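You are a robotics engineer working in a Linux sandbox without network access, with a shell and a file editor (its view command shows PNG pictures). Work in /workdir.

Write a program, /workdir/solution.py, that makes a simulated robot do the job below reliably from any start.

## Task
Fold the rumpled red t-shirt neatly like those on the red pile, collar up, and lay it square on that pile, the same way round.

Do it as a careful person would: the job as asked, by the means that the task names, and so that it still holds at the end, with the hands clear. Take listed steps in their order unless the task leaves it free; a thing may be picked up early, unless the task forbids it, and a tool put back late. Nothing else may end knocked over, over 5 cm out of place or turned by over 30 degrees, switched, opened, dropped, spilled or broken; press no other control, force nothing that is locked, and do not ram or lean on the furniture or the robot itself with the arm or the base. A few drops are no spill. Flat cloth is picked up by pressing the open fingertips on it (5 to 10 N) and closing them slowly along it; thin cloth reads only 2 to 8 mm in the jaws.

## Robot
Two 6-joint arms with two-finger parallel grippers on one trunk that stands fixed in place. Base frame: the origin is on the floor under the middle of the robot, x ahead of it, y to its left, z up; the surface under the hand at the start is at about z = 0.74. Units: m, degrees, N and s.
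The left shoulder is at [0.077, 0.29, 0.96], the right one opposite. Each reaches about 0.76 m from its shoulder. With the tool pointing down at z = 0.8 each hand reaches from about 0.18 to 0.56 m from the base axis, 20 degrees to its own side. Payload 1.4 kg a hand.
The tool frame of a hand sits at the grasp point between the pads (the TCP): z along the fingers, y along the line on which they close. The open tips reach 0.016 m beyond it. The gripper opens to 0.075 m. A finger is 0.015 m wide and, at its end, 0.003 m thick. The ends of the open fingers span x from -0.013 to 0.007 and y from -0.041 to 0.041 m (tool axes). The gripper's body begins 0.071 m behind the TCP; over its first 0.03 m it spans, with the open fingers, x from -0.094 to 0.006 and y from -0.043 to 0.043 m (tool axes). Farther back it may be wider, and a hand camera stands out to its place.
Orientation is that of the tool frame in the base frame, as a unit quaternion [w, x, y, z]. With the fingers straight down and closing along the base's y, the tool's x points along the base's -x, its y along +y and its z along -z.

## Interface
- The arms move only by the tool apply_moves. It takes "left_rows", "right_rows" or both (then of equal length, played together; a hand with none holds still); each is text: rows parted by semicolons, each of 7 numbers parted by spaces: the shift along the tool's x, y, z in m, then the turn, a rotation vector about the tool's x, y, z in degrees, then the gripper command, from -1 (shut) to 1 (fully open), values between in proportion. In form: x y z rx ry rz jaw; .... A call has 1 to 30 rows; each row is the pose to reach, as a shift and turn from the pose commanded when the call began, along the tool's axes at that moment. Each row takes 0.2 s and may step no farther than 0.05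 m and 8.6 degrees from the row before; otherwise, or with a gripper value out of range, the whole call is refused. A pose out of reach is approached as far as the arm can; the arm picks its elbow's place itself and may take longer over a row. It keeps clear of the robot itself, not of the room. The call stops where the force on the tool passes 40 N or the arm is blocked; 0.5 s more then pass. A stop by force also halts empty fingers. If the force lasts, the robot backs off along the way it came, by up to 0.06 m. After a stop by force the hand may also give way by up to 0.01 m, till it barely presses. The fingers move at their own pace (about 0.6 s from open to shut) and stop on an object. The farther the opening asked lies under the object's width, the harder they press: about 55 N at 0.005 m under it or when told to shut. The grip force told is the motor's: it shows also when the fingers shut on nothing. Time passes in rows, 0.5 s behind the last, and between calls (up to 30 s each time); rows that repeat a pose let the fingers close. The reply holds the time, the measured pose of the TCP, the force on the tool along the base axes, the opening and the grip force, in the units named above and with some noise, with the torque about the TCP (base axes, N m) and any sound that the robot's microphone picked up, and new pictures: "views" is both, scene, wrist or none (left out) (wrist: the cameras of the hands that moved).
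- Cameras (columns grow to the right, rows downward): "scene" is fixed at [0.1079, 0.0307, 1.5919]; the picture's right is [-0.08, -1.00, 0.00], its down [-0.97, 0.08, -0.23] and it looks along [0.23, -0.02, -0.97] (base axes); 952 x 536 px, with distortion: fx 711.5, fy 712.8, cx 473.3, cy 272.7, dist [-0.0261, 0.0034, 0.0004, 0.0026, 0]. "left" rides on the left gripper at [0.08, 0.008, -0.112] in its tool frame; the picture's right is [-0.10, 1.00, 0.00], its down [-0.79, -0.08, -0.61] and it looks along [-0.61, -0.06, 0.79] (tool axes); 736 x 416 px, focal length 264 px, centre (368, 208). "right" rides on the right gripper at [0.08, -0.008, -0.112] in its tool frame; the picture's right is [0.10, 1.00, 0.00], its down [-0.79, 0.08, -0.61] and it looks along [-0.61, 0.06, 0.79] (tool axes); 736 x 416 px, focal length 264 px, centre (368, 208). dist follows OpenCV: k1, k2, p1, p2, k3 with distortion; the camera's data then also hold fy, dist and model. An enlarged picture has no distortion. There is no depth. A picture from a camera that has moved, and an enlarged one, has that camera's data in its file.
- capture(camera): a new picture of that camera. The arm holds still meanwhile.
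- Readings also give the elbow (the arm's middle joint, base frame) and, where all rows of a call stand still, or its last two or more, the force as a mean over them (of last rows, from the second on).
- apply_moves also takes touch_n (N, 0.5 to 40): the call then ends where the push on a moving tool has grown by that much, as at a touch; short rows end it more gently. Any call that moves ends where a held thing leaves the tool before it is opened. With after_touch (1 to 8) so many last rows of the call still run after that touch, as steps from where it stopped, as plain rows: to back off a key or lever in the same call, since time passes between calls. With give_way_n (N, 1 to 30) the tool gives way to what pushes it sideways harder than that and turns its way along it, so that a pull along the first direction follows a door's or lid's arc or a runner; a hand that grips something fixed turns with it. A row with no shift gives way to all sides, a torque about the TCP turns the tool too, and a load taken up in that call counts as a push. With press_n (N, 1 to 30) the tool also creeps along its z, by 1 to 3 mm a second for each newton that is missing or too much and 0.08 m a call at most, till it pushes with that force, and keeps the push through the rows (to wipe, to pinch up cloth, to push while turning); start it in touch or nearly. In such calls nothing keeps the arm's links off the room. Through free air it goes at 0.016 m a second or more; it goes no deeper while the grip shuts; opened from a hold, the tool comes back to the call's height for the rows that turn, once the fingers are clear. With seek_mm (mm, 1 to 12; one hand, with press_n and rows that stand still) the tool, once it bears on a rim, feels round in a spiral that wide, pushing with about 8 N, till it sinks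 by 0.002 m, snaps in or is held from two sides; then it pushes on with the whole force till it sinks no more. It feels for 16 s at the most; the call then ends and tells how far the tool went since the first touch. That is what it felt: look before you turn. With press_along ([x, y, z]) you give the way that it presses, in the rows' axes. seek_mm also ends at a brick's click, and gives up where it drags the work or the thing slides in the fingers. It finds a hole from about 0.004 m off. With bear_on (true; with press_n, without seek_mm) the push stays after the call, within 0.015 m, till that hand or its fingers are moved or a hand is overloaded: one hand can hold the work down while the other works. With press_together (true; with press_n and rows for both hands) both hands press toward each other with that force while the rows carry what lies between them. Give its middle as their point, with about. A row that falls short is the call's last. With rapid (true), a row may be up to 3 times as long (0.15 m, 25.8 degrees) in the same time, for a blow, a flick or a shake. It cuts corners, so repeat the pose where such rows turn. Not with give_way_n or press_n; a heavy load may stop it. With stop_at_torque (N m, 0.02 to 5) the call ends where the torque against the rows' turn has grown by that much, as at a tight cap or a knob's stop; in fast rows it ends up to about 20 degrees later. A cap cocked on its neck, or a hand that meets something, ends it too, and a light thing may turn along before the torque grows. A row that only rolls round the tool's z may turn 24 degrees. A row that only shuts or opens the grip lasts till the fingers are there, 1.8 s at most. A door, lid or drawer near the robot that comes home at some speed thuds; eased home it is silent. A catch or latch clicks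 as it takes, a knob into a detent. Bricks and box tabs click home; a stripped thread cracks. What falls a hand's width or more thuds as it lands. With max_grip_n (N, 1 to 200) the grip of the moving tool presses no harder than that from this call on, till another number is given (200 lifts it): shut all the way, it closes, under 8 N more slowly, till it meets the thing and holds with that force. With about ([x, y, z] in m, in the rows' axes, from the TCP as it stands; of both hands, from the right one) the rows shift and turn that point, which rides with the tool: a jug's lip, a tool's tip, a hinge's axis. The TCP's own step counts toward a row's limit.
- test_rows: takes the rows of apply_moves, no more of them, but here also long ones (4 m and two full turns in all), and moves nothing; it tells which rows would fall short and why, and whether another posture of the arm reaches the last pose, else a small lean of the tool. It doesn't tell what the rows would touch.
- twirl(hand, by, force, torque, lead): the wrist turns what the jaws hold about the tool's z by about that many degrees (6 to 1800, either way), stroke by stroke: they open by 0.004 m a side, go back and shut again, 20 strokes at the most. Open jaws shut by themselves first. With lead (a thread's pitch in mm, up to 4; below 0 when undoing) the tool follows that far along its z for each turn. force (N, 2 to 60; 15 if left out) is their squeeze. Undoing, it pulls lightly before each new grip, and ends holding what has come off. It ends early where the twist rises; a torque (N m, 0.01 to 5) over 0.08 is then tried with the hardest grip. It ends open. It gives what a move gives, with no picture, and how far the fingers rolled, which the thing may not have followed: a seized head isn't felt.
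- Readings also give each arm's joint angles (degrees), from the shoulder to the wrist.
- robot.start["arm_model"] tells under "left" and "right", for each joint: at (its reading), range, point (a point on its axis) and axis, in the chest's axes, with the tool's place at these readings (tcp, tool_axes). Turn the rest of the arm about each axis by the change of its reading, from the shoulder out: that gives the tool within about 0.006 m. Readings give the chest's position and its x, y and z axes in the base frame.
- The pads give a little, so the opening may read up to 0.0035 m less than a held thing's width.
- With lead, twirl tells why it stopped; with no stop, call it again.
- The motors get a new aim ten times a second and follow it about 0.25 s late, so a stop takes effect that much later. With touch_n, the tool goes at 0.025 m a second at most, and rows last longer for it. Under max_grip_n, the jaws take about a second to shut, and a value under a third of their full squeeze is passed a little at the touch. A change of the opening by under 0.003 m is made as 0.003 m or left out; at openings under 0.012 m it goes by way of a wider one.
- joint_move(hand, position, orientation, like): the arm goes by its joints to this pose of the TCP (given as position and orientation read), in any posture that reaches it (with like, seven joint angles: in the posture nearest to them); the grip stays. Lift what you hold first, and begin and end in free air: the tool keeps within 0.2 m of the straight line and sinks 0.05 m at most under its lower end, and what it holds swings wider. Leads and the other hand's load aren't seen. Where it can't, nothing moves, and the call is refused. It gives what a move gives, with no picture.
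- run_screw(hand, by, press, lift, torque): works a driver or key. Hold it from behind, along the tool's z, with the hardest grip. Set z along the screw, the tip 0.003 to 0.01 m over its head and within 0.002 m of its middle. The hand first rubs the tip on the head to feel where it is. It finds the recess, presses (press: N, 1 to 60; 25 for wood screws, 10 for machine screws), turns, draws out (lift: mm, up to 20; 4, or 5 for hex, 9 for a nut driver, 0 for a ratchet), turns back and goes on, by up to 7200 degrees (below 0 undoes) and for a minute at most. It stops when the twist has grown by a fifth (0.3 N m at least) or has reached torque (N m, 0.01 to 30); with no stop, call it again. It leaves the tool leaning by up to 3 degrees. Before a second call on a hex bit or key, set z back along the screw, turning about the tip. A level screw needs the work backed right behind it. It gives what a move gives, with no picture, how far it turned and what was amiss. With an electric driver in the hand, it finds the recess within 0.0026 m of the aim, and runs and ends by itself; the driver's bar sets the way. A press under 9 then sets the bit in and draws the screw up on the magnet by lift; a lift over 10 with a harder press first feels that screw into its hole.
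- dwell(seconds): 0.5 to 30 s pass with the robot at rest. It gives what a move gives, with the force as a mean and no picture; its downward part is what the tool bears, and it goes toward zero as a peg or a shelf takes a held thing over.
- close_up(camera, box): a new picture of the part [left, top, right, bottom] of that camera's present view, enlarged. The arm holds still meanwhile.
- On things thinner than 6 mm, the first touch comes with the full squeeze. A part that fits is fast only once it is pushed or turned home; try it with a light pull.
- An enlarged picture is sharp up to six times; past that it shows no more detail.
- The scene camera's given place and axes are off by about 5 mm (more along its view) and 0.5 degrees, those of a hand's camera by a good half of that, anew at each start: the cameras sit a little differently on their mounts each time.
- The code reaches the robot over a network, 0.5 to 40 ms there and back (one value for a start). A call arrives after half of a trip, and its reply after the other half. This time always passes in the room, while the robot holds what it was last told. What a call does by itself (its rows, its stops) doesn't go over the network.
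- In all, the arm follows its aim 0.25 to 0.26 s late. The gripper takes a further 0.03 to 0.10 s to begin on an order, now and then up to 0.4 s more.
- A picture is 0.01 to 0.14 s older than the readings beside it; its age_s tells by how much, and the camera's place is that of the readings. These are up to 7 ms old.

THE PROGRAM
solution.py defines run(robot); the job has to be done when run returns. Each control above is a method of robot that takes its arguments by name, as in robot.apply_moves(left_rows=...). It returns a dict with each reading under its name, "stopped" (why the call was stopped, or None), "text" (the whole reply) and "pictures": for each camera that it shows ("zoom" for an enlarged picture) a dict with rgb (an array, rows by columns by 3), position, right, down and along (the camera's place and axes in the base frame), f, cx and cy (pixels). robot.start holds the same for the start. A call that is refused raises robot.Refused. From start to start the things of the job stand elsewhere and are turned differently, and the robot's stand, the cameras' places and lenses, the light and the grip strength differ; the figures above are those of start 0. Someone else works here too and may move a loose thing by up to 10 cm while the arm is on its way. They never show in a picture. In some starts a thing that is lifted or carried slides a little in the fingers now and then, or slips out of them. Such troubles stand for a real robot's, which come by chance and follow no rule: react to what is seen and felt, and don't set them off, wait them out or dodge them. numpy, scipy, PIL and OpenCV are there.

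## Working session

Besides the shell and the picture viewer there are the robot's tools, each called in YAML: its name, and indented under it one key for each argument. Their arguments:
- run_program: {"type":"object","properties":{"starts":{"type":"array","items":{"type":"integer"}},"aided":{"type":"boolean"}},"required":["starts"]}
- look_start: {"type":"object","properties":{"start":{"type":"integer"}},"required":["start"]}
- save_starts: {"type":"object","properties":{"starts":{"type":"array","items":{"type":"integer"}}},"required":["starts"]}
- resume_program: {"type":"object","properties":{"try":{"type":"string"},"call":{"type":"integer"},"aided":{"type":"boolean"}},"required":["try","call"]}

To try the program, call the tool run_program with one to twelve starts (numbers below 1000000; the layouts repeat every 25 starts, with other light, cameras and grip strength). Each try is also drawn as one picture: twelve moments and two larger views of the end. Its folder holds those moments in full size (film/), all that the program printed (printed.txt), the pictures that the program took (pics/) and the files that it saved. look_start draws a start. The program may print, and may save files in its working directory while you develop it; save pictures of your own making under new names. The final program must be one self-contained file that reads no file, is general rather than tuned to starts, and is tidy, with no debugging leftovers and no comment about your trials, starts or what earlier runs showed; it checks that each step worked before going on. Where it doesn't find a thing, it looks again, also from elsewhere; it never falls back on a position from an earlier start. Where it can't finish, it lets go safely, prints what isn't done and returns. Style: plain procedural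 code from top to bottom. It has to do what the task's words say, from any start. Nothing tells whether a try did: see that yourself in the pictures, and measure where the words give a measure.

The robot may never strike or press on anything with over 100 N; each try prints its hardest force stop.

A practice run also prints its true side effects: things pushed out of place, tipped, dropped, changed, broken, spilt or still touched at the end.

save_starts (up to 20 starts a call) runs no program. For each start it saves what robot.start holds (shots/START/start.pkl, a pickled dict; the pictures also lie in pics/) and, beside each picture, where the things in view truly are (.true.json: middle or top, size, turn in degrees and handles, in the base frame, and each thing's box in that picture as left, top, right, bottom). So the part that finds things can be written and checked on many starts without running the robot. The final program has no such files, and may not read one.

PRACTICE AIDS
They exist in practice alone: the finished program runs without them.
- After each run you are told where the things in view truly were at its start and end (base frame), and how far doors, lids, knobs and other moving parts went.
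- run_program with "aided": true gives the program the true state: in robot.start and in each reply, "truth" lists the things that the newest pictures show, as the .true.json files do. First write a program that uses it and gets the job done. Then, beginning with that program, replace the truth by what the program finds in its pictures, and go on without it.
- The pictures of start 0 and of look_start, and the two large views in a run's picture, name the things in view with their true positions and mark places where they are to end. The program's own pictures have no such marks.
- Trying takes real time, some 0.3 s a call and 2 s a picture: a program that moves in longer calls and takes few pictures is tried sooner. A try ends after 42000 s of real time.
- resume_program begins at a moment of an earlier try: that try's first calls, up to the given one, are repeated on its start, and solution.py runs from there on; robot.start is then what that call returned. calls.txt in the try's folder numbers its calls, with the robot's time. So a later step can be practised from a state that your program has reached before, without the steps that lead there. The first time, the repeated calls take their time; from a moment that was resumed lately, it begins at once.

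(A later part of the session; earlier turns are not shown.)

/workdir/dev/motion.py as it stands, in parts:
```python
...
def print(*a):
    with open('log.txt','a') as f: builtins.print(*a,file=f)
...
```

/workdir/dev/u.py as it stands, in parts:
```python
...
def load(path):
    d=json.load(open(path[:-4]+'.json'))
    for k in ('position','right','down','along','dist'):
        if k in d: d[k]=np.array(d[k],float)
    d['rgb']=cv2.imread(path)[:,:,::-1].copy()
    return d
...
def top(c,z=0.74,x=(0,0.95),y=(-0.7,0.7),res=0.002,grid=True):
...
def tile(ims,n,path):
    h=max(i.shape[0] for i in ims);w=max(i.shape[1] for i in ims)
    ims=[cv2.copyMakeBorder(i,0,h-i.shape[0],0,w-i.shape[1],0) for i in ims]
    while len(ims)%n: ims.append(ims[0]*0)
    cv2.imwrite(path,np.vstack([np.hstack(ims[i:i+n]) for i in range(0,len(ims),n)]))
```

View /workdir/pics/a.png

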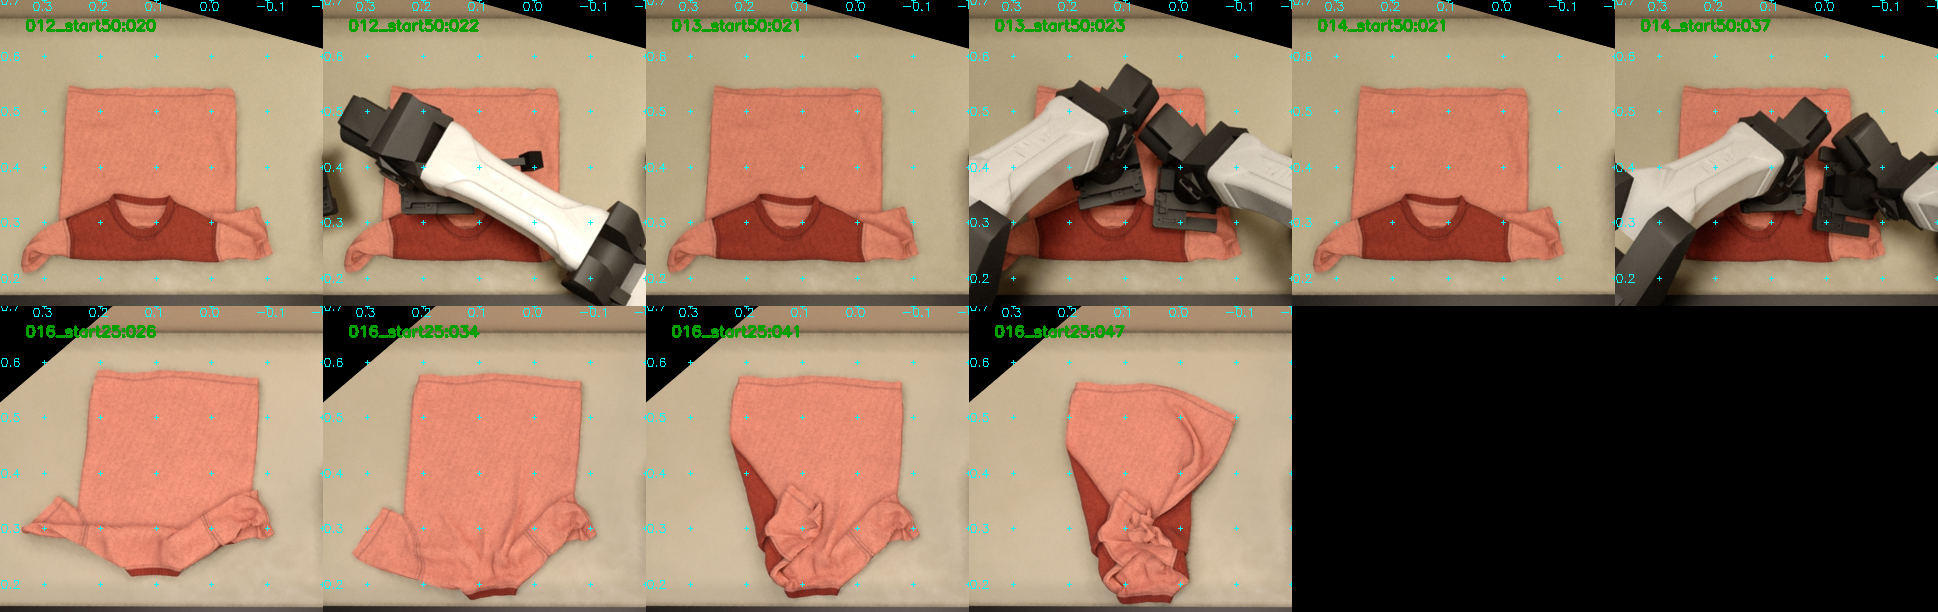

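```bash
cd /workdir; ls; ls runs | tail -15; wc -l dev/*.py solution.py; cat dev/motion.py
```

```text
dev
pics
runs
shots
solution.py
start0
022_start125
022_start150
022_start175
023_start100
024_start100
025_start100
026_start100
027_start100
028_start100
029_start100
030_start100
031_start100
032_start100
033_start100
034_start100
   29 dev/dry.py
  132 dev/lib.py
  320 dev/motion.py
   16 dev/sheet.py
   31 dev/u.py
   10 dev/z.py
   21 solution.py
  559 total
import numpy as np, time, os, re, builtins
from scipy.spatial.transform import Rotation

HANDS = ("left", "right")
SIDE = {"left": 1, "right": -1}
BASE = {"left": np.array([0.06, 0.3, 0.96]), "right": np.array([0.06, -0.3, 0.96])}
JOINT_LOW = np.array([-148, -88, 20, -88, 2, -118])
JOINT_HIGH = np.array([173, 118, 175, 88, 178, 118])
TIP = 0.017
TABLE = 0.74
state = {}

def print(*a):
    with open('log.txt','a') as f: builtins.print(*a,file=f)
def which(): return int(re.search(r'start(\d+)',os.getcwd()).group(1))

def unit(v):
    v = np.asarray(v, float)
    return v / (np.linalg.norm(v, axis=-1, keepdims=True) + 1e-12)

def way(angle):
    return np.stack([np.cos(np.radians(angle)), np.sin(np.radians(angle))], -1)

def heading(v):
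    v = np.asarray(v)
    return np.degrees(np.arctan2(v[..., 1], v[..., 0]))

def wrap(angle, period=360):
    return (angle + period / 2) % period - period / 2

def tool_axes(poses):
    """A pose is: fingertip x, y, z, yaw, lean toward x, lean toward y, opening."""
    a = np.radians(np.atleast_2d(poses)[:, 3:6])
    zero = np.zeros(len(a))
    turn = Rotation.from_rotvec(np.c_[a[:, 2], -a[:, 1], zero]) * Rotation.from_rotvec(np.c_[zero, zero, a[:, 0]])
    return turn.as_matrix() * [-1, 1, -1]

def arm_shape(hand, poses):
    """Room left in the joints (as a length), and balls that cover hand and arm."""
    poses = np.atleast_2d(poses)
    axes, tip, up = tool_axes(poses), poses[:, :3], np.array([0, 0, 1.0])
    wrist = tip - axes @ [0.044, 0, 0.1665 + TIP]
    out = unit((wrist - BASE[hand]) * [1, 1, 0])
    across = np.cross(up, out)
    pitch = np.arctan2((axes[:, :, 2] * out).sum(1), axes[:, 2, 2]) % (2 * np.pi)
    link = out * np.sin(pitch)[:, None] + up * np.cos(pitch)[:, None]
    motor = np.cross(link, across)
    shoulder, knuckle = BASE[hand] + 0.02 * out, wrist - 0.0738 * link
    span = np.linalg.norm(knuckle - shoulder, axis=1)
    bend = np.arccos(np.clip((span**2 - 0.264**2 - 0.2522**2) / (2 * 0.264 * 0.2522), -1, 1))
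    raised = np.arctan2(((knuckle - shoulder) * out).sum(1), knuckle[:, 2] - shoulder[:, 2])
    raised -= np.arctan2(0.2522 * np.sin(bend), 0.264 + 0.2522 * np.cos(bend))
    elbow = shoulder + 0.264 * (out * np.sin(raised)[:, None] + up * np.cos(raised)[:, None])
    roll = np.arctan2(-(axes[:, :, 1] * motor).sum(1), -(axes[:, :, 0] * motor).sum(1))
    joints = np.degrees(np.c_[-SIDE[hand] * np.arctan2(out[:, 1], out[:, 0]), raised, bend + 0.24,
                              pitch - raised - bend - 0.24, np.arccos((axes[:, :, 2] * across).sum(1)), roll])
    slack = np.minimum(np.minimum(joints - JOINT_LOW, JOINT_HIGH - joints).min(1) / 500, 0.512 - span)
    balls = [tip + axes @ p for p in ([0, 0, -0.015], [-0.02, 0, -0.06], [-0.044, 0, -0.105], [0.08, 0, -0.133])]
    balls += [wrist, wrist + 0.062 * motor] + [knuckle + k * (elbow - knuckle) for k in (0, 0.33, 0.66, 1)]
    balls += [(elbow + shoulder) / 2]
    return slack, np.stack(balls, 1)

RADII = np.array([0.015, 0.035, 0.06, 0.025, 0.04, 0.04, 0.05, 0.045, 0.055, 0.065, 0.05])

def clearance(hand, poses):
    """How far each pose is from a joint's end, the wall, the table and the robot's own body."""
    slack, balls = arm_shape(hand, poses)
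    normal, offset = state["wall"]
    wall = offset - balls[..., :2] @ normal - RADII - 0.015
    plate = np.linalg.norm(np.maximum(np.abs(balls) - [0.163, 0.42, 0.85], 0), axis=-1) - RADII
    table = balls[:, 2:, 2] - TABLE - RADII[2:] * 0.8
    post = balls[:, :6] - BASE[hand]
    post[..., 2] = np.maximum(post[..., 2] - 0.2, 0)
    post = np.linalg.norm(post, axis=-1) - RADII[:6] - 0.055
    return np.minimum(slack, np.concatenate([wall, plate, table, post], 1).min(1))

def arms_apart(left, right):
    a, b = arm_shape("left", left)[1], arm_shape("right", right)[1]
    return (np.linalg.norm(a[:, :, None] - b[:, None], axis=-1) - RADII - RADII[:, None]).min((1, 2))

LEANS = np.arange(-60, 96, 5.0)

def leaned(hand, poses, level=False, want=0.012):
    """The poses with the least further lean that makes them reachable, and their clearance."""
    poses = np.atleast_2d(np.asarray(poses, float))
    toward = way(poses[:, 3]) if level else unit(poses[:, :2] - BASE[hand][:2])
    tries = np.repeat(poses[:, None], len(LEANS), 1)
    tries[..., 4:6] += LEANS[:, None] * toward[:, None]
    room = clearance(hand, tries.reshape(-1, 7)).reshape(len(poses), -1)
    best = np.argmax(np.minimum(room, want) - np.abs(LEANS) * 2e-5, 1)
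    every = np.arange(len(poses))
    return tries[every, best], room[every, best]

def measured(hand):
    reply = state["reply"]
    axes = Rotation.from_quat(np.roll(reply[hand + "_orientation"], -1)).as_matrix()
    lean = unit(axes[:2, 2]) * np.degrees(np.arccos(np.clip(-axes[2, 2], -1, 1)))
    pose = np.r_[reply[hand + "_position"] + TIP * axes[:, 2], 0, lean, reply[hand + "_width"]]
    rest = tool_axes(pose)[0].T @ axes
    pose[3] = -heading(rest[:, 0])
    return pose

def log(tag=''):
    r=state['reply']; s=f"[{time.time()-state['t0']:.0f}] t={r['time_s']} {tag} "
    for h in HANDS:
        if h[0] not in tag: continue
        p=measured(h)
        s+=f"| {p[:3].round(3)} {p[3:6].round()} e={((p-state[h])[:3]*1000).round()} F={r[h+'_contact_force']} w={r[h+'_width']} "
    extra=[l for l in r['text'].split('\n') if l and not l.startswith(('time_s','left_','right_','chest','left joints','right joints'))]
    print(s, extra or '')

def play(paths):
    for first in range(0, len(next(iter(paths.values()))), 30):
        rows = {}
        for hand, path in paths.items():
            part = np.vstack([state[hand], path[first:first + 30]])
            axes = tool_axes(part)
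            tcp = part[:, :3] - TIP * axes[:, :, 2]
            turn = np.degrees(Rotation.from_matrix(axes[0].T @ axes).as_rotvec())
            table = np.c_[(tcp - tcp[0]) @ axes[0], turn, np.clip(part[:, 6] / 0.0375 - 1, -1, 1)]
            rows[hand + "_rows"] = ";".join(" ".join(f"{v:.5f}" for v in row) for row in table[1:])
            state[hand] = part[-1]
        reply = state["reply"] = state["robot"].apply_moves(**rows)
        log(''.join(h[0] for h in paths))
        if reply["stopped"] or "out of reach" in reply["text"]:
            for hand in paths:
                state[hand][:6] = measured(hand)[:6]
            snap()
            raise SystemExit

def move(*legs):
    """Each leg maps hands to their next poses, and may give the least number of "rows"."""
    hands = [hand for hand in HANDS if any(hand in leg for leg in legs)]
    paths = {hand: [state[hand]] for hand in hands}
    for leg in legs:
        steps = {hand: np.asarray(leg.get(hand, paths[hand][-1])) - paths[hand][-1] for hand in hands}
        count = max(max(np.linalg.norm(s[:3]) / leg.get("step", 0.044), np.linalg.norm(s[3:6]) / 7.5) for s in steps.values())
        count = max(leg.get("rows", 1), int(np.ceil(count)))
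        for hand in hands:
            line = paths[hand][-1] + np.outer(np.arange(1, count + 1) / count, steps[hand])
            line, room = leaned(hand, line, want=0.004)
            if room.min()<0: print('  !! tight',hand,line[room.argmin()].round(3),room.min().round(3))
            paths[hand] += list(line)
    turns = [Rotation.from_matrix(tool_axes(paths[hand])) for hand in hands]
    parts = (np.degrees(np.max([(t[:-1].inv() * t[1:]).magnitude() for t in turns], 0)) // 8.3 + 1).astype(int)
    times = np.concatenate([k + np.arange(1, n + 1) / n for k, n in enumerate(parts)])
    paths={hand: np.stack([np.interp(times, np.arange(len(path)), c) for c in np.array(path).T], 1) for hand, path in paths.items()}
    gap=arms_apart(*[paths.get(h,np.tile(state[h],(len(times),1))) for h in HANDS]).min()
    if gap<0.01: print('  !! arms',gap.round(3))
    play(paths)

def aloft(hand, xy, height, yaw, width=0.0, level=False):
    return leaned(hand, [*xy, TABLE + height, yaw, 0, 0, width], level)[0][0]

def shifted(pose, by=(0, 0, 0), width=None):
    return np.r_[pose[:3] + by, pose[3:6], pose[6] if width is None else width]

PARK = {"left": np.array([0.2, 0.56, 0.98, 30, 0, 0, 0.04]), "right": np.array([0.27, -0.4, 1.03, -20, 30, -10, 0.04])}

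def init(robot, wall=((1, 0), 0.665)):
    state.update(robot=robot, reply=robot.start, t0=time.time(), wall=(np.array(wall[0],float), wall[1]))
    if 'left_position' not in state['reply']: state['reply']=robot.dwell(seconds=0.5)
    for h in HANDS:
        state[h]=measured(h)
        if state['reply'][h+'_grasp_force']>5: state[h][6]=0

def snap(c='scene'):
    r=state['robot'].capture(camera=c)
    for t in r.get('truth',[]):
        if t['name']=='red t-shirt' and c=='scene':
            print('   truth',{k:t[k] for k in ('own_corners','neck','lies_open','top_z','size') if k in t})
            return np.array(t['own_corners'])[:,:2],np.array(t['neck'])[:2],np.array(t['centre'])[:2]

def touch(goals, before=(), force=9):
    """Brings the open fingertips down at the goals till they press on what lies there."""
    move(*before, *[{h: shifted(p, (0, 0, dz)) for h, p in goals.items()} for dz in (0.055, 0.013, -0.002)])
    for _ in range(5):
        push = {h: state["reply"][h + "_contact_force"][2] for h in goals}
        lag = {h: measured(h)[2] - state[h][2] for h in goals}
        short = [h for h in goals if push[h] + 1500 * lag[h] < force]
        if not short:
            break
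        move({h: shifted(state[h], (0, 0, -0.003)) for h in short})

def shut(hands):
    ends = {h: shifted(state[h], [*(-0.002 * way(state[h][3])), -0.001], 0) for h in hands}
    move(ends, ends, {h: shifted(p, (0, 0, 0.002)) for h, p in ends.items()})

def pinch(goals, before=()):
    touch(goals, before); shut(goals)

def up(*hs, dz=0.044, width=None): return {h: shifted(state[h], (0, 0, dz), width) for h in hs or HANDS}

def release(hands, after=(), width=0.035):
    move(up(*hands, dz=0.003, width=width), up(*hands, dz=0.006, width=width), up(*hands, dz=0.05, width=width), *after)

def pair(x, z, d, y, yl, yr, dx=0, dz=0, level=False, **k):
    return dict(left=aloft('left', [x+dx, y+d/2], z+dz, yl, 0, level), right=aloft('right', [x, y-d/2], z, yr, 0, level), **k)

def fold(h,src,dst,yaw,w=0.03,apex=0.42,end=0.018,pull=None,before=(),after=(),lean=0):
    src=np.array(src,float); dst=np.array(dst,float)
    for k in range(3):
        pinch({h:aloft(h,src,0,yaw,w,True)},before); before=[up(h,dz=0.02,width=w)]
        if state['reply'][h+'_width']>0.0012: break
        src=src+0.008*unit(dst-src)
    legs=[]
    if pull is not None: src=np.array(pull,float); legs=[{h:aloft(h,src,0.025,yaw)}]
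    L=np.linalg.norm(dst-src); u=unit(src-dst)
    def P(k,z,l):
        p=np.r_[src+(dst-src)*k,TABLE+z,yaw,u*l*lean,0]; return {h:leaned(h,p)[0][0],'step':0.035}
    move(*legs,P(0.4,apex*L,0.4),P(0.6,apex*L,0.6),P(1,end,1))
    release([h],after,0.022)
WAIT={'left':lambda y=0:aloft('left',[0.25,0.45],0.15,y,0.03),'right':lambda y=0:aloft('right',[0.3,-0.33],0.17,y,0.03)}
def duo(c,ang,d,z,off,dz=0,**k):
    "hands about centre c; ang: heading from right hand to left hand; off: yaw less ang"
    return dict({h:aloft(h,np.array(c)+SIDE[h]*d/2*way(ang),z+SIDE[h]*dz/2,ang+off[h]) for h in HANDS},**k)
def grip():
    v=state['left'][:2]-state['right'][:2]; a=heading(v)
    return (state['left'][:2]+state['right'][:2])/2,a,np.linalg.norm(v),{h:state[h][3]-a for h in HANDS}

TURNS = np.arange(-45, 46, 15.0)
DISC = np.array([(x, y) for x in range(-80, 81, 10) for y in range(-80, 81, 10) if np.hypot(x, y) < 87], float)

def options(hand, tip, yaws, width, level, like):
    """The best postures of a hand at a fingertip place, with their costs and clearances."""
    turns = np.tile(TURNS, len(yaws))
    yaws = np.repeat(yaws, len(TURNS)) + turns
    leans = np.arange(-35, 41, 5.0)[None, :, None] * way(yaws)[:, None] if level else np.tile(DISC, (len(yaws), 1, 1))
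    poses = np.zeros((*leans.shape[:2], 7))
    poses[..., :3], poses[..., 3], poses[..., 4:6], poses[..., 6] = tip, yaws[:, None], leans, width
    cost = (turns[:, None] / 20) ** 2 + ((leans - like) ** 2).sum(-1) / 35**2
    poses = poses.reshape(-1, 7)
    room = clearance(hand, poses)
    cost = cost.ravel() + np.maximum(0.015 - room, 0) * 1500
    best = np.argsort(cost)[:70]
    return poses[best], cost[best], room[best]

def stance(tips, yaws, width=0.0, level=False, like=None):
    """Postures for the hands at these fingertip places, near one of the yaws each, and their clearance."""
    found = {h: options(h, tips[h], np.atleast_1d(yaws[h]), width, level, like[h] if like else 0) for h in tips}
    if len(found) == 1:
        return {h: f[0][0] for h, f in found.items()}, min(f[2][0] for f in found.values())
    (left, left_cost, left_room), (right, right_cost, right_room) = found["left"], found["right"]
    a, b = arm_shape("left", left)[1], arm_shape("right", right)[1]
    gap = np.linalg.norm(a[:, None, :, None] - b[None, :, None], axis=-1) - RADII - RADII[:, None]
    gap = gap.min((2, 3))
    i, j = np.unravel_index(np.argmin(left_cost[:, None] + right_cost + np.maximum(0.02 - gap, 0) * 1500), gap.shape)
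    return {"left": left[i], "right": right[j]}, min(left_room[i], right_room[j], gap[i, j])

def duo(c,ang,d,z,off,dz=0,like=None,**k):
    P,room=stance({h:[*(np.array(c)+SIDE[h]*d/2*way(ang)),TABLE+z+SIDE[h]*dz/2] for h in HANDS},{h:ang+off[h] for h in HANDS},like=like)
    if room<0.005: print('  !! duo',c,z,room)
    return dict(P,**k)
def two(pl,pr,yl,yr,w=0.03,z=0):
    P,room=stance(dict(left=[*pl,TABLE+z],right=[*pr,TABLE+z]),dict(left=yl,right=yr),w,True)
    print('  !! two' if room<0.005 else '  two',{h:p[3:6].round() for h,p in P.items()},room)
    return P
def touch(goals, before=(), force=9):
    """Brings the open fingertips down at the goals till they press on what lies there."""
    above = lambda dz: {h: shifted(p, (0, 0, dz)) for h, p in goals.items()}
    move(*before, above(0.06), above(0.02), dict(above(-0.001), step=0.0055))
    for _ in range(5):
        push = {h: state["reply"][h + "_contact_force"][2] for h in goals}
        lag = {h: measured(h)[2] - state[h][2] for h in goals}
        short = [h for h in goals if push[h] + 1500 * lag[h] < force]
        if not short:
            break
        move({h: shifted(state[h], (0, 0, -0.003)) for h in short})

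def span(): return np.linalg.norm((measured('left')-measured('right'))[:3])
def tauten(most):
    while True:
        v=(state['left']-state['right'])[:3]; d=np.linalg.norm(v)
        print('   span',round(d,3),round(span(),3))
        if d-span()>0.009 or d>most: return span()
        move({h:shifted(state[h],SIDE[h]*0.01*unit(v)) for h in HANDS})

def pinch(goals, before=()):
    for k in range(3):
        touch(goals, before); shut(goals)
        goals={h:g for h,g in goals.items() if state['reply'][h+'_width']<0.0012}
        if not goals: return
        before=[up(*goals,dz=0.02)]
        goals={h:shifted(g,0.01*unit((state['left']+state['right']-2*g)[:3]*[1,1,0])) for h,g in goals.items()}
    snap(); raise SystemExit

def spade(xy, z, inward, yaw, lean, w):
    "pose with the lower fingertip at xy, height z"
    L=np.radians(lean); k=w/2+0.002
    return np.r_[np.array(xy)+k*np.cos(L)*inward, TABLE+z+k*np.sin(L), yaw, lean*inward, w]

def silhouette():
    import u, cv2
    p=state['robot'].capture(camera='scene')['pictures']['scene']
    if isinstance(p,int): return np.array([[0.3,0.3],[0.3,-0.12]])
    p={k:(np.array(v) if isinstance(v,list) else v) for k,v in p.items()}
    im=u.top(p,0.745,(0.15,0.7),(-0.19,0.45),0.002,False).astype(float)
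    m=(im[...,2]>1.45*im[...,1])&(im[...,2]>60)
    m=cv2.morphologyEx(m.astype(np.uint8),cv2.MORPH_OPEN,np.ones((5,5)))
    n,l,s,_=cv2.connectedComponentsWithStats(m); i,j=np.nonzero(l==1+s[1:,4].argmax())
    return np.c_[0.7-i*0.002,0.45-j*0.002]
def carry(src,dst,yaw,apex,end=0.02):
    legs=[]
    for k,z in ((0.12,0.5),(0.4,1),(0.7,0.9),(1,0)):
        P,room=stance({h:[*(src[h]+k*(dst[h]-src[h])),TABLE+max(end,z*apex[h])] for h in src},yaw)
        if room<0.005: print('  !! carry',room)
        legs.append(dict(P,step=0.035))
    move(*legs)

def pinned(xy, z, inward, yaw, lean, w):
    "pose with the inner fingertip at xy, height z"
    L=np.radians(lean); k=w/2
    return np.r_[np.array(xy)-k*np.cos(L)*inward, TABLE+z-k*np.sin(L), yaw, lean*inward, w]

def S(c,A,half,z,L,w,**k): return dict({h:pinned(np.array(c)+SIDE[h]*half*way(A+90),z,-SIDE[h]*way(A+90),A,L,w) for h in HANDS},**k)
def plough(mid,A,b,w,z0,L0=4):
    touch(S(mid,A,b,z0,L0,w),[S(mid,A,0.08,0.12,L0,w)],force=7)
    z={h:state[h][2]-S(mid,A,b,0,L0,w)[h][2] for h in HANDS}
    Z=lambda P,**k: dict({h:shifted(P[h],(0,0,z[h])) for h in HANDS},**k)
    move(Z(S(mid,A,b,0.001,L0+4,w/2),rows=3),Z(S(mid,A,b,0.001,22,0.0),rows=3))
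```

```bash
cd /workdir; cat runs/022_start100/solution.py; echo ------; cat runs/030_start100/solution.py; echo -----; cat solution.py; cat dev/u.py; cat dev/dry.py
```

```text
import sys; sys.path.insert(0,'/workdir/dev')
from motion import *
from motion import print
DRY=[[[0.29,-0.205],[0.295,-0.135],[0.426,-0.046],[0.252,0.055],[0.386,0.046],[0.35,-0.05]],
[[0.344,-0.121],[0.418,-0.14],[0.606,-0.03],[0.214,0.2],[0.466,0.179],[0.4,0.02]],
[[0.25,0.241],[0.25,-0.034],[0.53,-0.106],[0.53,0.339],[0.40,0.11],[0.42,0.11]]]
def run(robot):
    init(robot); v=which()//25%4
    hem=np.array([0.297,-0.046])
    move(dict(left=aloft('left',[0.3,0.3],0.03,0,0),right=aloft('right',[0.3,-0.3],0.15,55,0)),dict(right=aloft('right',[0.3,-0.3],0.12,55,0),rows=3)); snap('left'); snap('right')
    robot.close_up(camera='scene',box=[250,100,700,353])
    pinch(dict(right=aloft('right',hem,0.003,55,0.03,True)),[dict(left=aloft('left',[0.27,0.3],0.15,0,0.03),right=aloft('right',hem,0.15,55,0.03))])
    move(dict(right=aloft('right',hem-[0,0.02],0.088,55)),dict(right=aloft('right',[0.30,-0.24],0.103,15)))
    c,n,m=snap()
    cuff=c[3]+[0.025,-0.028]
    pinch(dict(left=aloft('left',cuff,0,0,0.03,True)))
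    d=0.38; k=(0.02,-10,10)
    move(up('left',dz=0.088),pair(0.42,0.35,0.35,*k),pair(0.595,0.40,d,*k,dz=0.04),pair(0.55,0.32,d,*k,dz=0.04),pair(0.37,0.125,d,*k,dz=0.02),pair(0.27,0.04,d,*k,dx=-0.02,dz=-0.02))
    W=[dict(left=WAIT['left'](),right=aloft('right',[0.3,-0.33],0.17,30,0.035))]
    release(HANDS,W); c,n,m=snap()
    pr=c[2]+0.033*unit(m-c[2]); pl=c[3]+0.033*unit(m-c[3]); pl[0]=max(pl[0],0.235)
    pinch(two(pl,pr,30,35,0.035))
    c,a,d,off=grip(); y=0.1
    D=lambda x,z,**k: duo([x,y],90,d,z,off,**k)
    move(up(),duo(c+[0,0.02],120,d,0.22,off),D(0.3,0.37)); d=tauten(0.45)
    x0=0.26
    move(D(x0-0.02,0.34),D(x0+0.01,0.29),D(x0+0.24,0.09),D(x0+0.32,0.02))
    release(HANDS,W); c,n,m=snap()
    b=unit(c[0]-c[1]); a=np.array([b[1],-b[0]]); ins=[0.018,0.025][v%2]
    pinch(two(c[0]+ins*a-0.004*b,c[1]+ins*a+0.004*b,heading(a),heading(a),0.045))
    c,a,d,off=grip()
    move(up(),D(0.45,0.26),D(0.56,0.45)); d=tauten(0.30)
    move(D(0.62,0.43),D(0.60,0.39),D(0.41,0.20),D(0.27,0.05),D(0.22,0.012))
    release(HANDS,W,0.03); c,n,m=snap()
------
import sys; sys.path.insert(0,'/workdir/dev')
from motion import *
from motion import print
def run(robot):
    init(robot); W=[dict(left=WAIT['left'](),right=WAIT['right'](30))]
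    ps=np.array([0.58,0.108-0.085]); ph=np.array([0.225,0.098-0.095])
    pinch(two(ps,ph,-10,-10))
    c,a,d,off=grip(); A=55; C=np.array([0.34,0.12]); N=way(A-90); d+=0.015
    D=lambda q,z,e=0,**k: duo(C+q*N,A,d+e,z,off,**k)
    move(up(),duo(c+[0,0.07],20,d,0.17,off),D(0.17,0.345)); d=tauten(0.385)
    move(D(-0.02,0.172,dz=0.025,step=0.035),D(0.0,0.16,dz=0.025),D(0.13,0.045,step=0.035),D(0.165,0.018))
    release(HANDS,W,0.025); c,n,m=snap()
-----
import sys; sys.path.insert(0,'/workdir/dev')
from motion import *
from motion import print
DRY=[[[0.61,0.25],[0.61,-0.05],[0.3,-0.12],[0.3,0.3],[0.455,0.09],[0.4,0.09]]]
def run(robot):
    init(robot); A=59; a=way(A);  W=[dict(left=WAIT['left'](),right=WAIT['right'](30))]
    mid=np.array([0.424,0.065]); b=0.064
    plough(mid,A,b,0.048,0.005); L=30; r=mid+0.14*a
    up_=[S(mid+0.015*a,A,b,0.05,L,0),S(mid+0.06*a,A,b,0.125,L,0),S(r,A,b,0.16,L,0)]
    A=67; a=way(A); e=r-0.3*a
    move(*up_,S(r-0.15*a,A,b,0.15,L,0,step=0.03)); snap()
    move(S(r-0.26*a,A,b,0.055,20,0,step=0.03),S(e,A,b,0.025,15,0))
    move(S(e,A,b,0.03,15,0.025,rows=2),S(e,A,0.085,0.05,10,0.025,rows=2),S(e,A,0.1,0.12,10,0.025),*W); c,n,m=snap()
    g=n-0.058*a; b=0.07
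    plough(g,A,b,0.055,0.009,6); snap('left'); snap('right')
    y=-0.297; d=b; L=30
    move(S(g-0.02*a,A,d,0.07,L,0),S(g-0.12*a,A,d,0.22,L,0)); snap('left')
    move(S([0.32,-0.15],25,d,0.26,L,0),S([0.23,y],0,d,0.26,L,0),S([0.225,y],0,d,0.25,L,0,rows=2))
    move(S([0.225,y],0,d,0.215,L,0),S([0.35,y],0,d,0.1,L,0,step=0.03),S([0.395,y],0,d,0.066,L,0))
    move(S([0.395,y],0,d,0.072,L,0.025,rows=2),S([0.395,y],0,0.11,0.085,L,0.025,rows=4),S([0.39,y],0,0.15,0.15,40,0.025),dict(left=aloft('left',[0.4,0.1],0.25,-30,0.03),right=aloft('right',[0.3,-0.55],0.25,0,0.03))); snap()
    robot.close_up(camera='scene',box=[500,140,880,410])
import numpy as np, cv2, json, pickle, glob, os
def load(path):
    d=json.load(open(path[:-4]+'.json'))
    for k in ('position','right','down','along','dist'):
        if k in d: d[k]=np.array(d[k],float)
    d['rgb']=cv2.imread(path)[:,:,::-1].copy()
    return d
def start(s): return pickle.load(open(f'/workdir/shots/{s}/start.pkl','rb'))
def proj(c,P):
    P=np.asarray(P,float)-c['position']
    z=np.maximum(P@c['along'],1e-3);x=P@c['right']/z;y=P@c['down']/z
    if 'dist' in c:
        k1,k2,p1,p2,k3=c['dist'];r=x*x+y*y;g=1+k1*r+k2*r*r+k3*r**3
        x,y=x*g+2*p1*x*y+p2*(r+2*x*x),y*g+p1*(r+2*y*y)+2*p2*x*y
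    return np.stack([c['f']*x+c['cx'],c.get('fy',c['f'])*y+c['cy']],-1)
def top(c,z=0.74,x=(0,0.95),y=(-0.7,0.7),res=0.002,grid=True):
    X,Y=np.meshgrid(np.arange(x[1],x[0],-res),np.arange(y[1],y[0],-res),indexing='ij')
    uv=proj(c,np.stack([X,Y,X*0+z],-1)).astype(np.float32)
    im=cv2.remap(c['rgb'][:,:,::-1].copy(),uv[...,0],uv[...,1],cv2.INTER_LINEAR)
    if grid:
        for gx in np.arange(np.ceil(x[0]*10),x[1]*10+.01)/10:
            r=int(round((x[1]-gx)/res)); cv2.putText(im,f'{gx:.1f}',(0,r+4),0,0.4,(255,255,0))
            for gy in np.arange(np.ceil(y[0]*10),y[1]*10+.01)/10:
                q=int(round((y[1]-gy)/res)); cv2.drawMarker(im,(q,r),(255,255,0),0,5)
                cv2.putText(im,f'{gy:.1f}',(q-12,10),0,0.4,(255,255,0))
    return im
def tile(ims,n,path):
    h=max(i.shape[0] for i in ims);w=max(i.shape[1] for i in ims)
    ims=[cv2.copyMakeBorder(i,0,h-i.shape[0],0,w-i.shape[1],0) for i in ims]
    while len(ims)%n: ims.append(ims[0]*0)
    cv2.imwrite(path,np.vstack([np.hstack(ims[i:i+n]) for i in range(0,len(ims),n)]))
import sys,os,json; sys.path.insert(0,'/workdir/dev'); sys.path.insert(0,'/workdir')
s=sys.argv[1] if len(sys.argv)>1 else '0'
os.makedirs('/tmp/dry_start'+s,exist_ok=True); os.chdir('/tmp/dry_start'+s); open('log.txt','w')
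import numpy as np, motion as M
from scipy.spatial.transform import Rotation as Rot
import solution
class Robot:
    def __init__(s):
        s.P={h:[M.PARK[h][:3]-M.TIP*M.tool_axes(M.PARK[h])[0][:,2],M.tool_axes(M.PARK[h])[0]] for h in M.HANDS}; s.t=0; s.k=0; s.start=s.rep()
    def rep(s):
        T=getattr(solution,'DRY',[[[0.542,0.241],[0.53,-0.034],[0.271,-0.106],[0.26,0.339],[0.341,0.121],[0.38,0.11]]]); T=T[min(s.k,len(T)-1)]
        r=dict(time_s=round(s.t,1),stopped=None,text='',pictures=dict(left=0,right=0,scene=0,zoom=0),truth=[dict(name='red t-shirt',own_corners=T[:4],neck=T[4],centre=T[5])])
        for h in M.HANDS:
            q=Rot.from_matrix(s.P[h][1]).as_quat()
            r.update({h+'_position':list(s.P[h][0]),h+'_orientation':[q[3],*q[:3]],h+'_width':0.003,h+'_grasp_force':0,h+'_contact_force':[0,0,12]})
        return r
    def apply_moves(s,**k):
        for h in M.HANDS:
            if h+'_rows' in k:
                p,R=s.P[h]; rows=[np.array(x.split(),float) for x in k[h+'_rows'].split(';')]
                for v in rows:
                    new=[p+R@v[:3],R@Rot.from_rotvec(np.radians(v[3:6])).as_matrix()]
                    assert np.linalg.norm(new[0]-s.P[h][0])<0.05 and np.degrees(Rot.from_matrix(new[1].T@s.P[h][1]).magnitude())<8.6
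                    s.P[h]=new
        s.t+=0.2*len(rows)+0.5; return s.rep()
    def capture(s,**k):
        r=s.rep(); s.k+=k['camera']=='scene'; return r
    close_up=capture
r=Robot(); solution.run(r); print('dry time',round(r.t,1)); os.system("grep '!!' log.txt" if len(sys.argv)<3 else "cat log.txt")
```

```bash
cd /workdir; ls runs/022_start100 runs/022_start100/pics runs/031_start100 runs/031_start100/pics runs/032_start100/pics; cat dev/sheet.py dev/z.py; cat runs/031_start100/solution.py; echo ----; cat runs/032_start100/solution.py
```

```text
runs/022_start100:
calls.txt
film
film.png
log.txt
pics
printed.txt
solution.py

runs/022_start100/pics:
000_left.json
000_left.png
000_right.json
000_right.png
000_scene.json
000_scene.png
002_left.json
002_left.png
003_right.json
003_right.png
004_zoom.json
004_zoom.png
009_scene.json
009_scene.png
015_scene.json
015_scene.png
026_scene.json
026_scene.png
038_scene.json
038_scene.png

runs/031_start100:
calls.txt
film
film.png
log.txt
pics
printed.txt
solution.py

runs/031_start100/pics:
052_scene.json
052_scene.png
055_left.json
055_left.png
056_right.json
056_right.png
058_left.json
058_left.png
059_right.json
059_right.png
061_left.json
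061_left.png
062_right.json
062_right.png
068_scene.json
068_scene.png
069_zoom.json
069_zoom.png

runs/032_start100/pics:
053_scene.json
053_scene.png
059_left.json
059_left.png
063_scene.json
063_scene.png
import sys; sys.path.insert(0,'/workdir/dev')
from u import *
# sheet.py runglob [pattern] [cols] [width] [slice]
runs=sorted(glob.glob(f'/workdir/runs/{sys.argv[1]}'),key=lambda s:(len(s),s))
pat=sys.argv[2] if len(sys.argv)>2 else '*'
n=int(sys.argv[3]) if len(sys.argv)>3 else 3
W=int(sys.argv[4]) if len(sys.argv)>4 else 600
sl=sys.argv[5] if len(sys.argv)>5 else ':'
ims=[]
for run in runs:
  fs=[f for f in sorted(glob.glob(f'{run}/pics/*{pat.replace("top","scene")}.png')) if not os.path.basename(f).startswith('000')]
  for f in eval(f'fs[{sl}]'):
    if pat=='top': im=top(load(f),x=(0.1,0.75),y=(-0.45,0.45),res=0.9/W)
    else: im=cv2.imread(f); im=cv2.resize(im,(W,int(W*im.shape[0]/im.shape[1])),interpolation=cv2.INTER_AREA)
    cv2.putText(im,run.split('start')[-1]+':'+os.path.basename(f)[:3],(25,30),0,0.6,(0,255,0),2); ims.append(im)
tile(ims,n,'/workdir/pics/a.png')
import sys; sys.path.insert(0,'/workdir/dev')
from u import *
# z.py run x0 x1 y0 y1 res cols slice
a=sys.argv; ims=[]
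for run in sorted(glob.glob(f'/workdir/runs/{a[1]}'),key=lambda s:(len(s),s)):
    fs=sorted(glob.glob(f'{run}/pics/*scene.png'))
    for f in eval(f'fs[{a[8]}]'):
        im=top(load(f),x=(float(a[2]),float(a[3])),y=(float(a[4]),float(a[5])),res=float(a[6]),z=float(a[9]) if len(a)>9 else 0.745)
        cv2.putText(im,run.split('/')[-1]+':'+os.path.basename(f)[:3],(25,30),0,0.5,(0,160,0),2); ims.append(im)
tile(ims,int(a[7]),'/workdir/pics/a.png')
import sys; sys.path.insert(0,'/workdir/dev')
from motion import *
from motion import print
def run(robot):
    init(robot); A=59
    mid=np.array([0.421,0.060]); b=0.048; w=0.062
    def S(c,A,half,z,L,w,**k): return dict({h:pinned(np.array(c)+SIDE[h]*half*way(A+90),z,-SIDE[h]*way(A+90),A,L,w) for h in HANDS},**k)
    touch(S(mid,A,b,0.006,4,w),[S(mid,A,0.08,0.12,4,w)],force=7); snap('left'); snap('right')
    z={h:state[h][2]-S(mid,A,b,0,4,w)[h][2] for h in HANDS}
    Z=lambda P,**k: dict({h:shifted(P[h],(0,0,z[h])) for h in HANDS},**k)
    move(Z(S(mid,A,b,0.001,8,0.03),rows=3),Z(S(mid,A,b,0.001,22,0.0),rows=3)); snap('left'); snap('right')
    d=b
    move(S(mid,A,d,0.05,50,0),S(mid,A,d,0.27,50,0)); snap('left'); snap('right')
    y=-0.297; L=50
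    move(S([0.44,-0.1],25,d,0.3,L,0),S([0.48,y],0,d,0.31,L,0),S([0.49,y],0,d,0.3,L,0,rows=2))
    move(S([0.48,y],0,d,0.265,L,0),S([0.285,y],0,d,0.085,L,0,step=0.035),S([0.24,y],0,d,0.066,L,0))
    move(S([0.24,y],0,d,0.072,L,0.025,rows=2),S([0.24,y],0,0.11,0.085,L,0.025,rows=4),S([0.25,y],0,0.15,0.15,40,0.025),dict(left=aloft('left',[0.4,0.1],0.25,-30,0.03),right=aloft('right',[0.3,-0.6],0.25,0,0.03))); snap()
    robot.close_up(camera='scene',box=[500,140,880,410])
----
import sys; sys.path.insert(0,'/workdir/dev')
from motion import *
from motion import print
DRY=[[[0.61,0.25],[0.61,-0.05],[0.3,-0.12],[0.3,0.3],[0.48,0.15],[0.4,0.09]]]
def run(robot):
    init(robot); A=59; a=way(A);  W=[dict(left=WAIT['left'](),right=WAIT['right'](30))]
    mid=np.array([0.424,0.065]); b=0.068
    plough(mid,A,b,0.045,0.005); L=40
    move(S(mid+0.015*a,A,b,0.05,L,0),S(mid+0.06*a,A,b,0.12,L,0),S(mid+0.12*a,A,b,0.15,L,0)); snap('left')
    move(S(mid+0.06*a,A,b,0.135,L,0),S(mid-0.06*a,A,b,0.05,L,0,step=0.03),S(mid-0.1*a,A,b,0.025,L,0))
    e=mid-0.1*a
    move(S(e,A,b,0.03,L,0.025,rows=2),S(e,A,0.11,0.045,L,0.025,rows=3),S(e,A,0.14,0.12,20,0.025),*W); c,n,m=snap()
    g=n-0.055*a; b=0.062
    plough(g,A,b,0.06,0.009,6); snap('left'); snap('right')
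    y=-0.297; d=b; L=30
    move(S(g-0.02*a,A,d,0.07,L,0),S(g-0.12*a,A,d,0.24,L,0)); snap('left')
    move(S([0.3,-0.12],25,d,0.27,L,0),S([0.23,y],0,d,0.27,L,0),S([0.225,y],0,d,0.25,L,0,rows=2))
    move(S([0.225,y],0,d,0.215,L,0),S([0.35,y],0,d,0.1,L,0,step=0.03),S([0.395,y],0,d,0.066,L,0))
    move(S([0.395,y],0,d,0.072,L,0.025,rows=2),S([0.395,y],0,0.11,0.085,L,0.025,rows=4),S([0.39,y],0,0.15,0.15,40,0.025),dict(left=aloft('left',[0.4,0.1],0.25,-30,0.03),right=aloft('right',[0.3,-0.6],0.25,0,0.03))); snap()
    robot.close_up(camera='scene',box=[500,140,880,410])
```

View /workdir/start0/pics/000_scene.png

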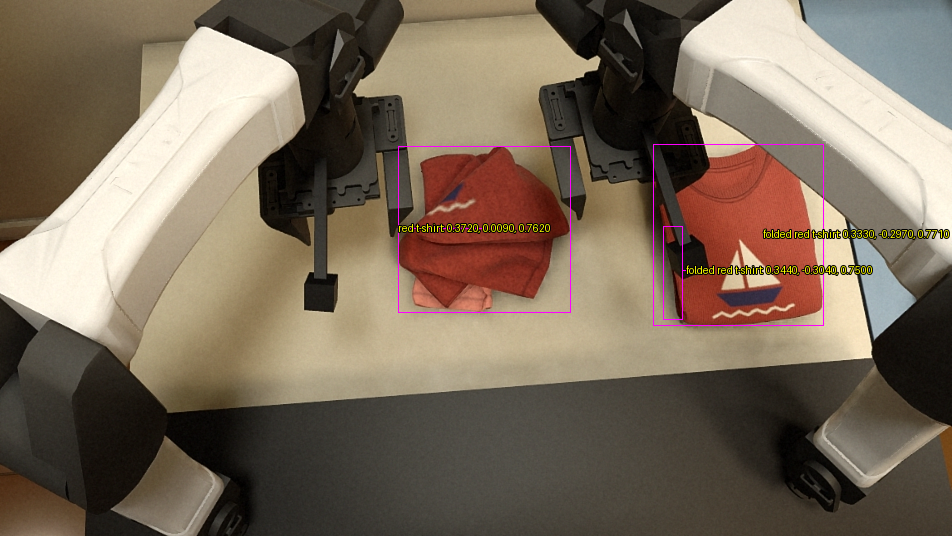

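```bash
cd /workdir; cat > /tmp/s.py <<'E'
import sys; sys.path.insert(0,'/workdir/dev')
from u import *
ims=[]
for run in ['022_start100','030_start100','031_start100','032_start100','033_start100','034_start100']:
    for f in sorted(glob.glob(f'/workdir/runs/{run}/pics/*scene.png')):
        im=top(load(f),x=(0.1,0.72),y=(-0.46,0.42),res=0.0018)
        cv2.putText(im,run[:3]+':'+os.path.basename(f)[:3],(25,30),0,0.6,(0,255,0),2); ims.append(im)
print(len(ims))
tile(ims,4,'/workdir/pics/a.png')
E
python3 /tmp/s.py
```

```text
16
```

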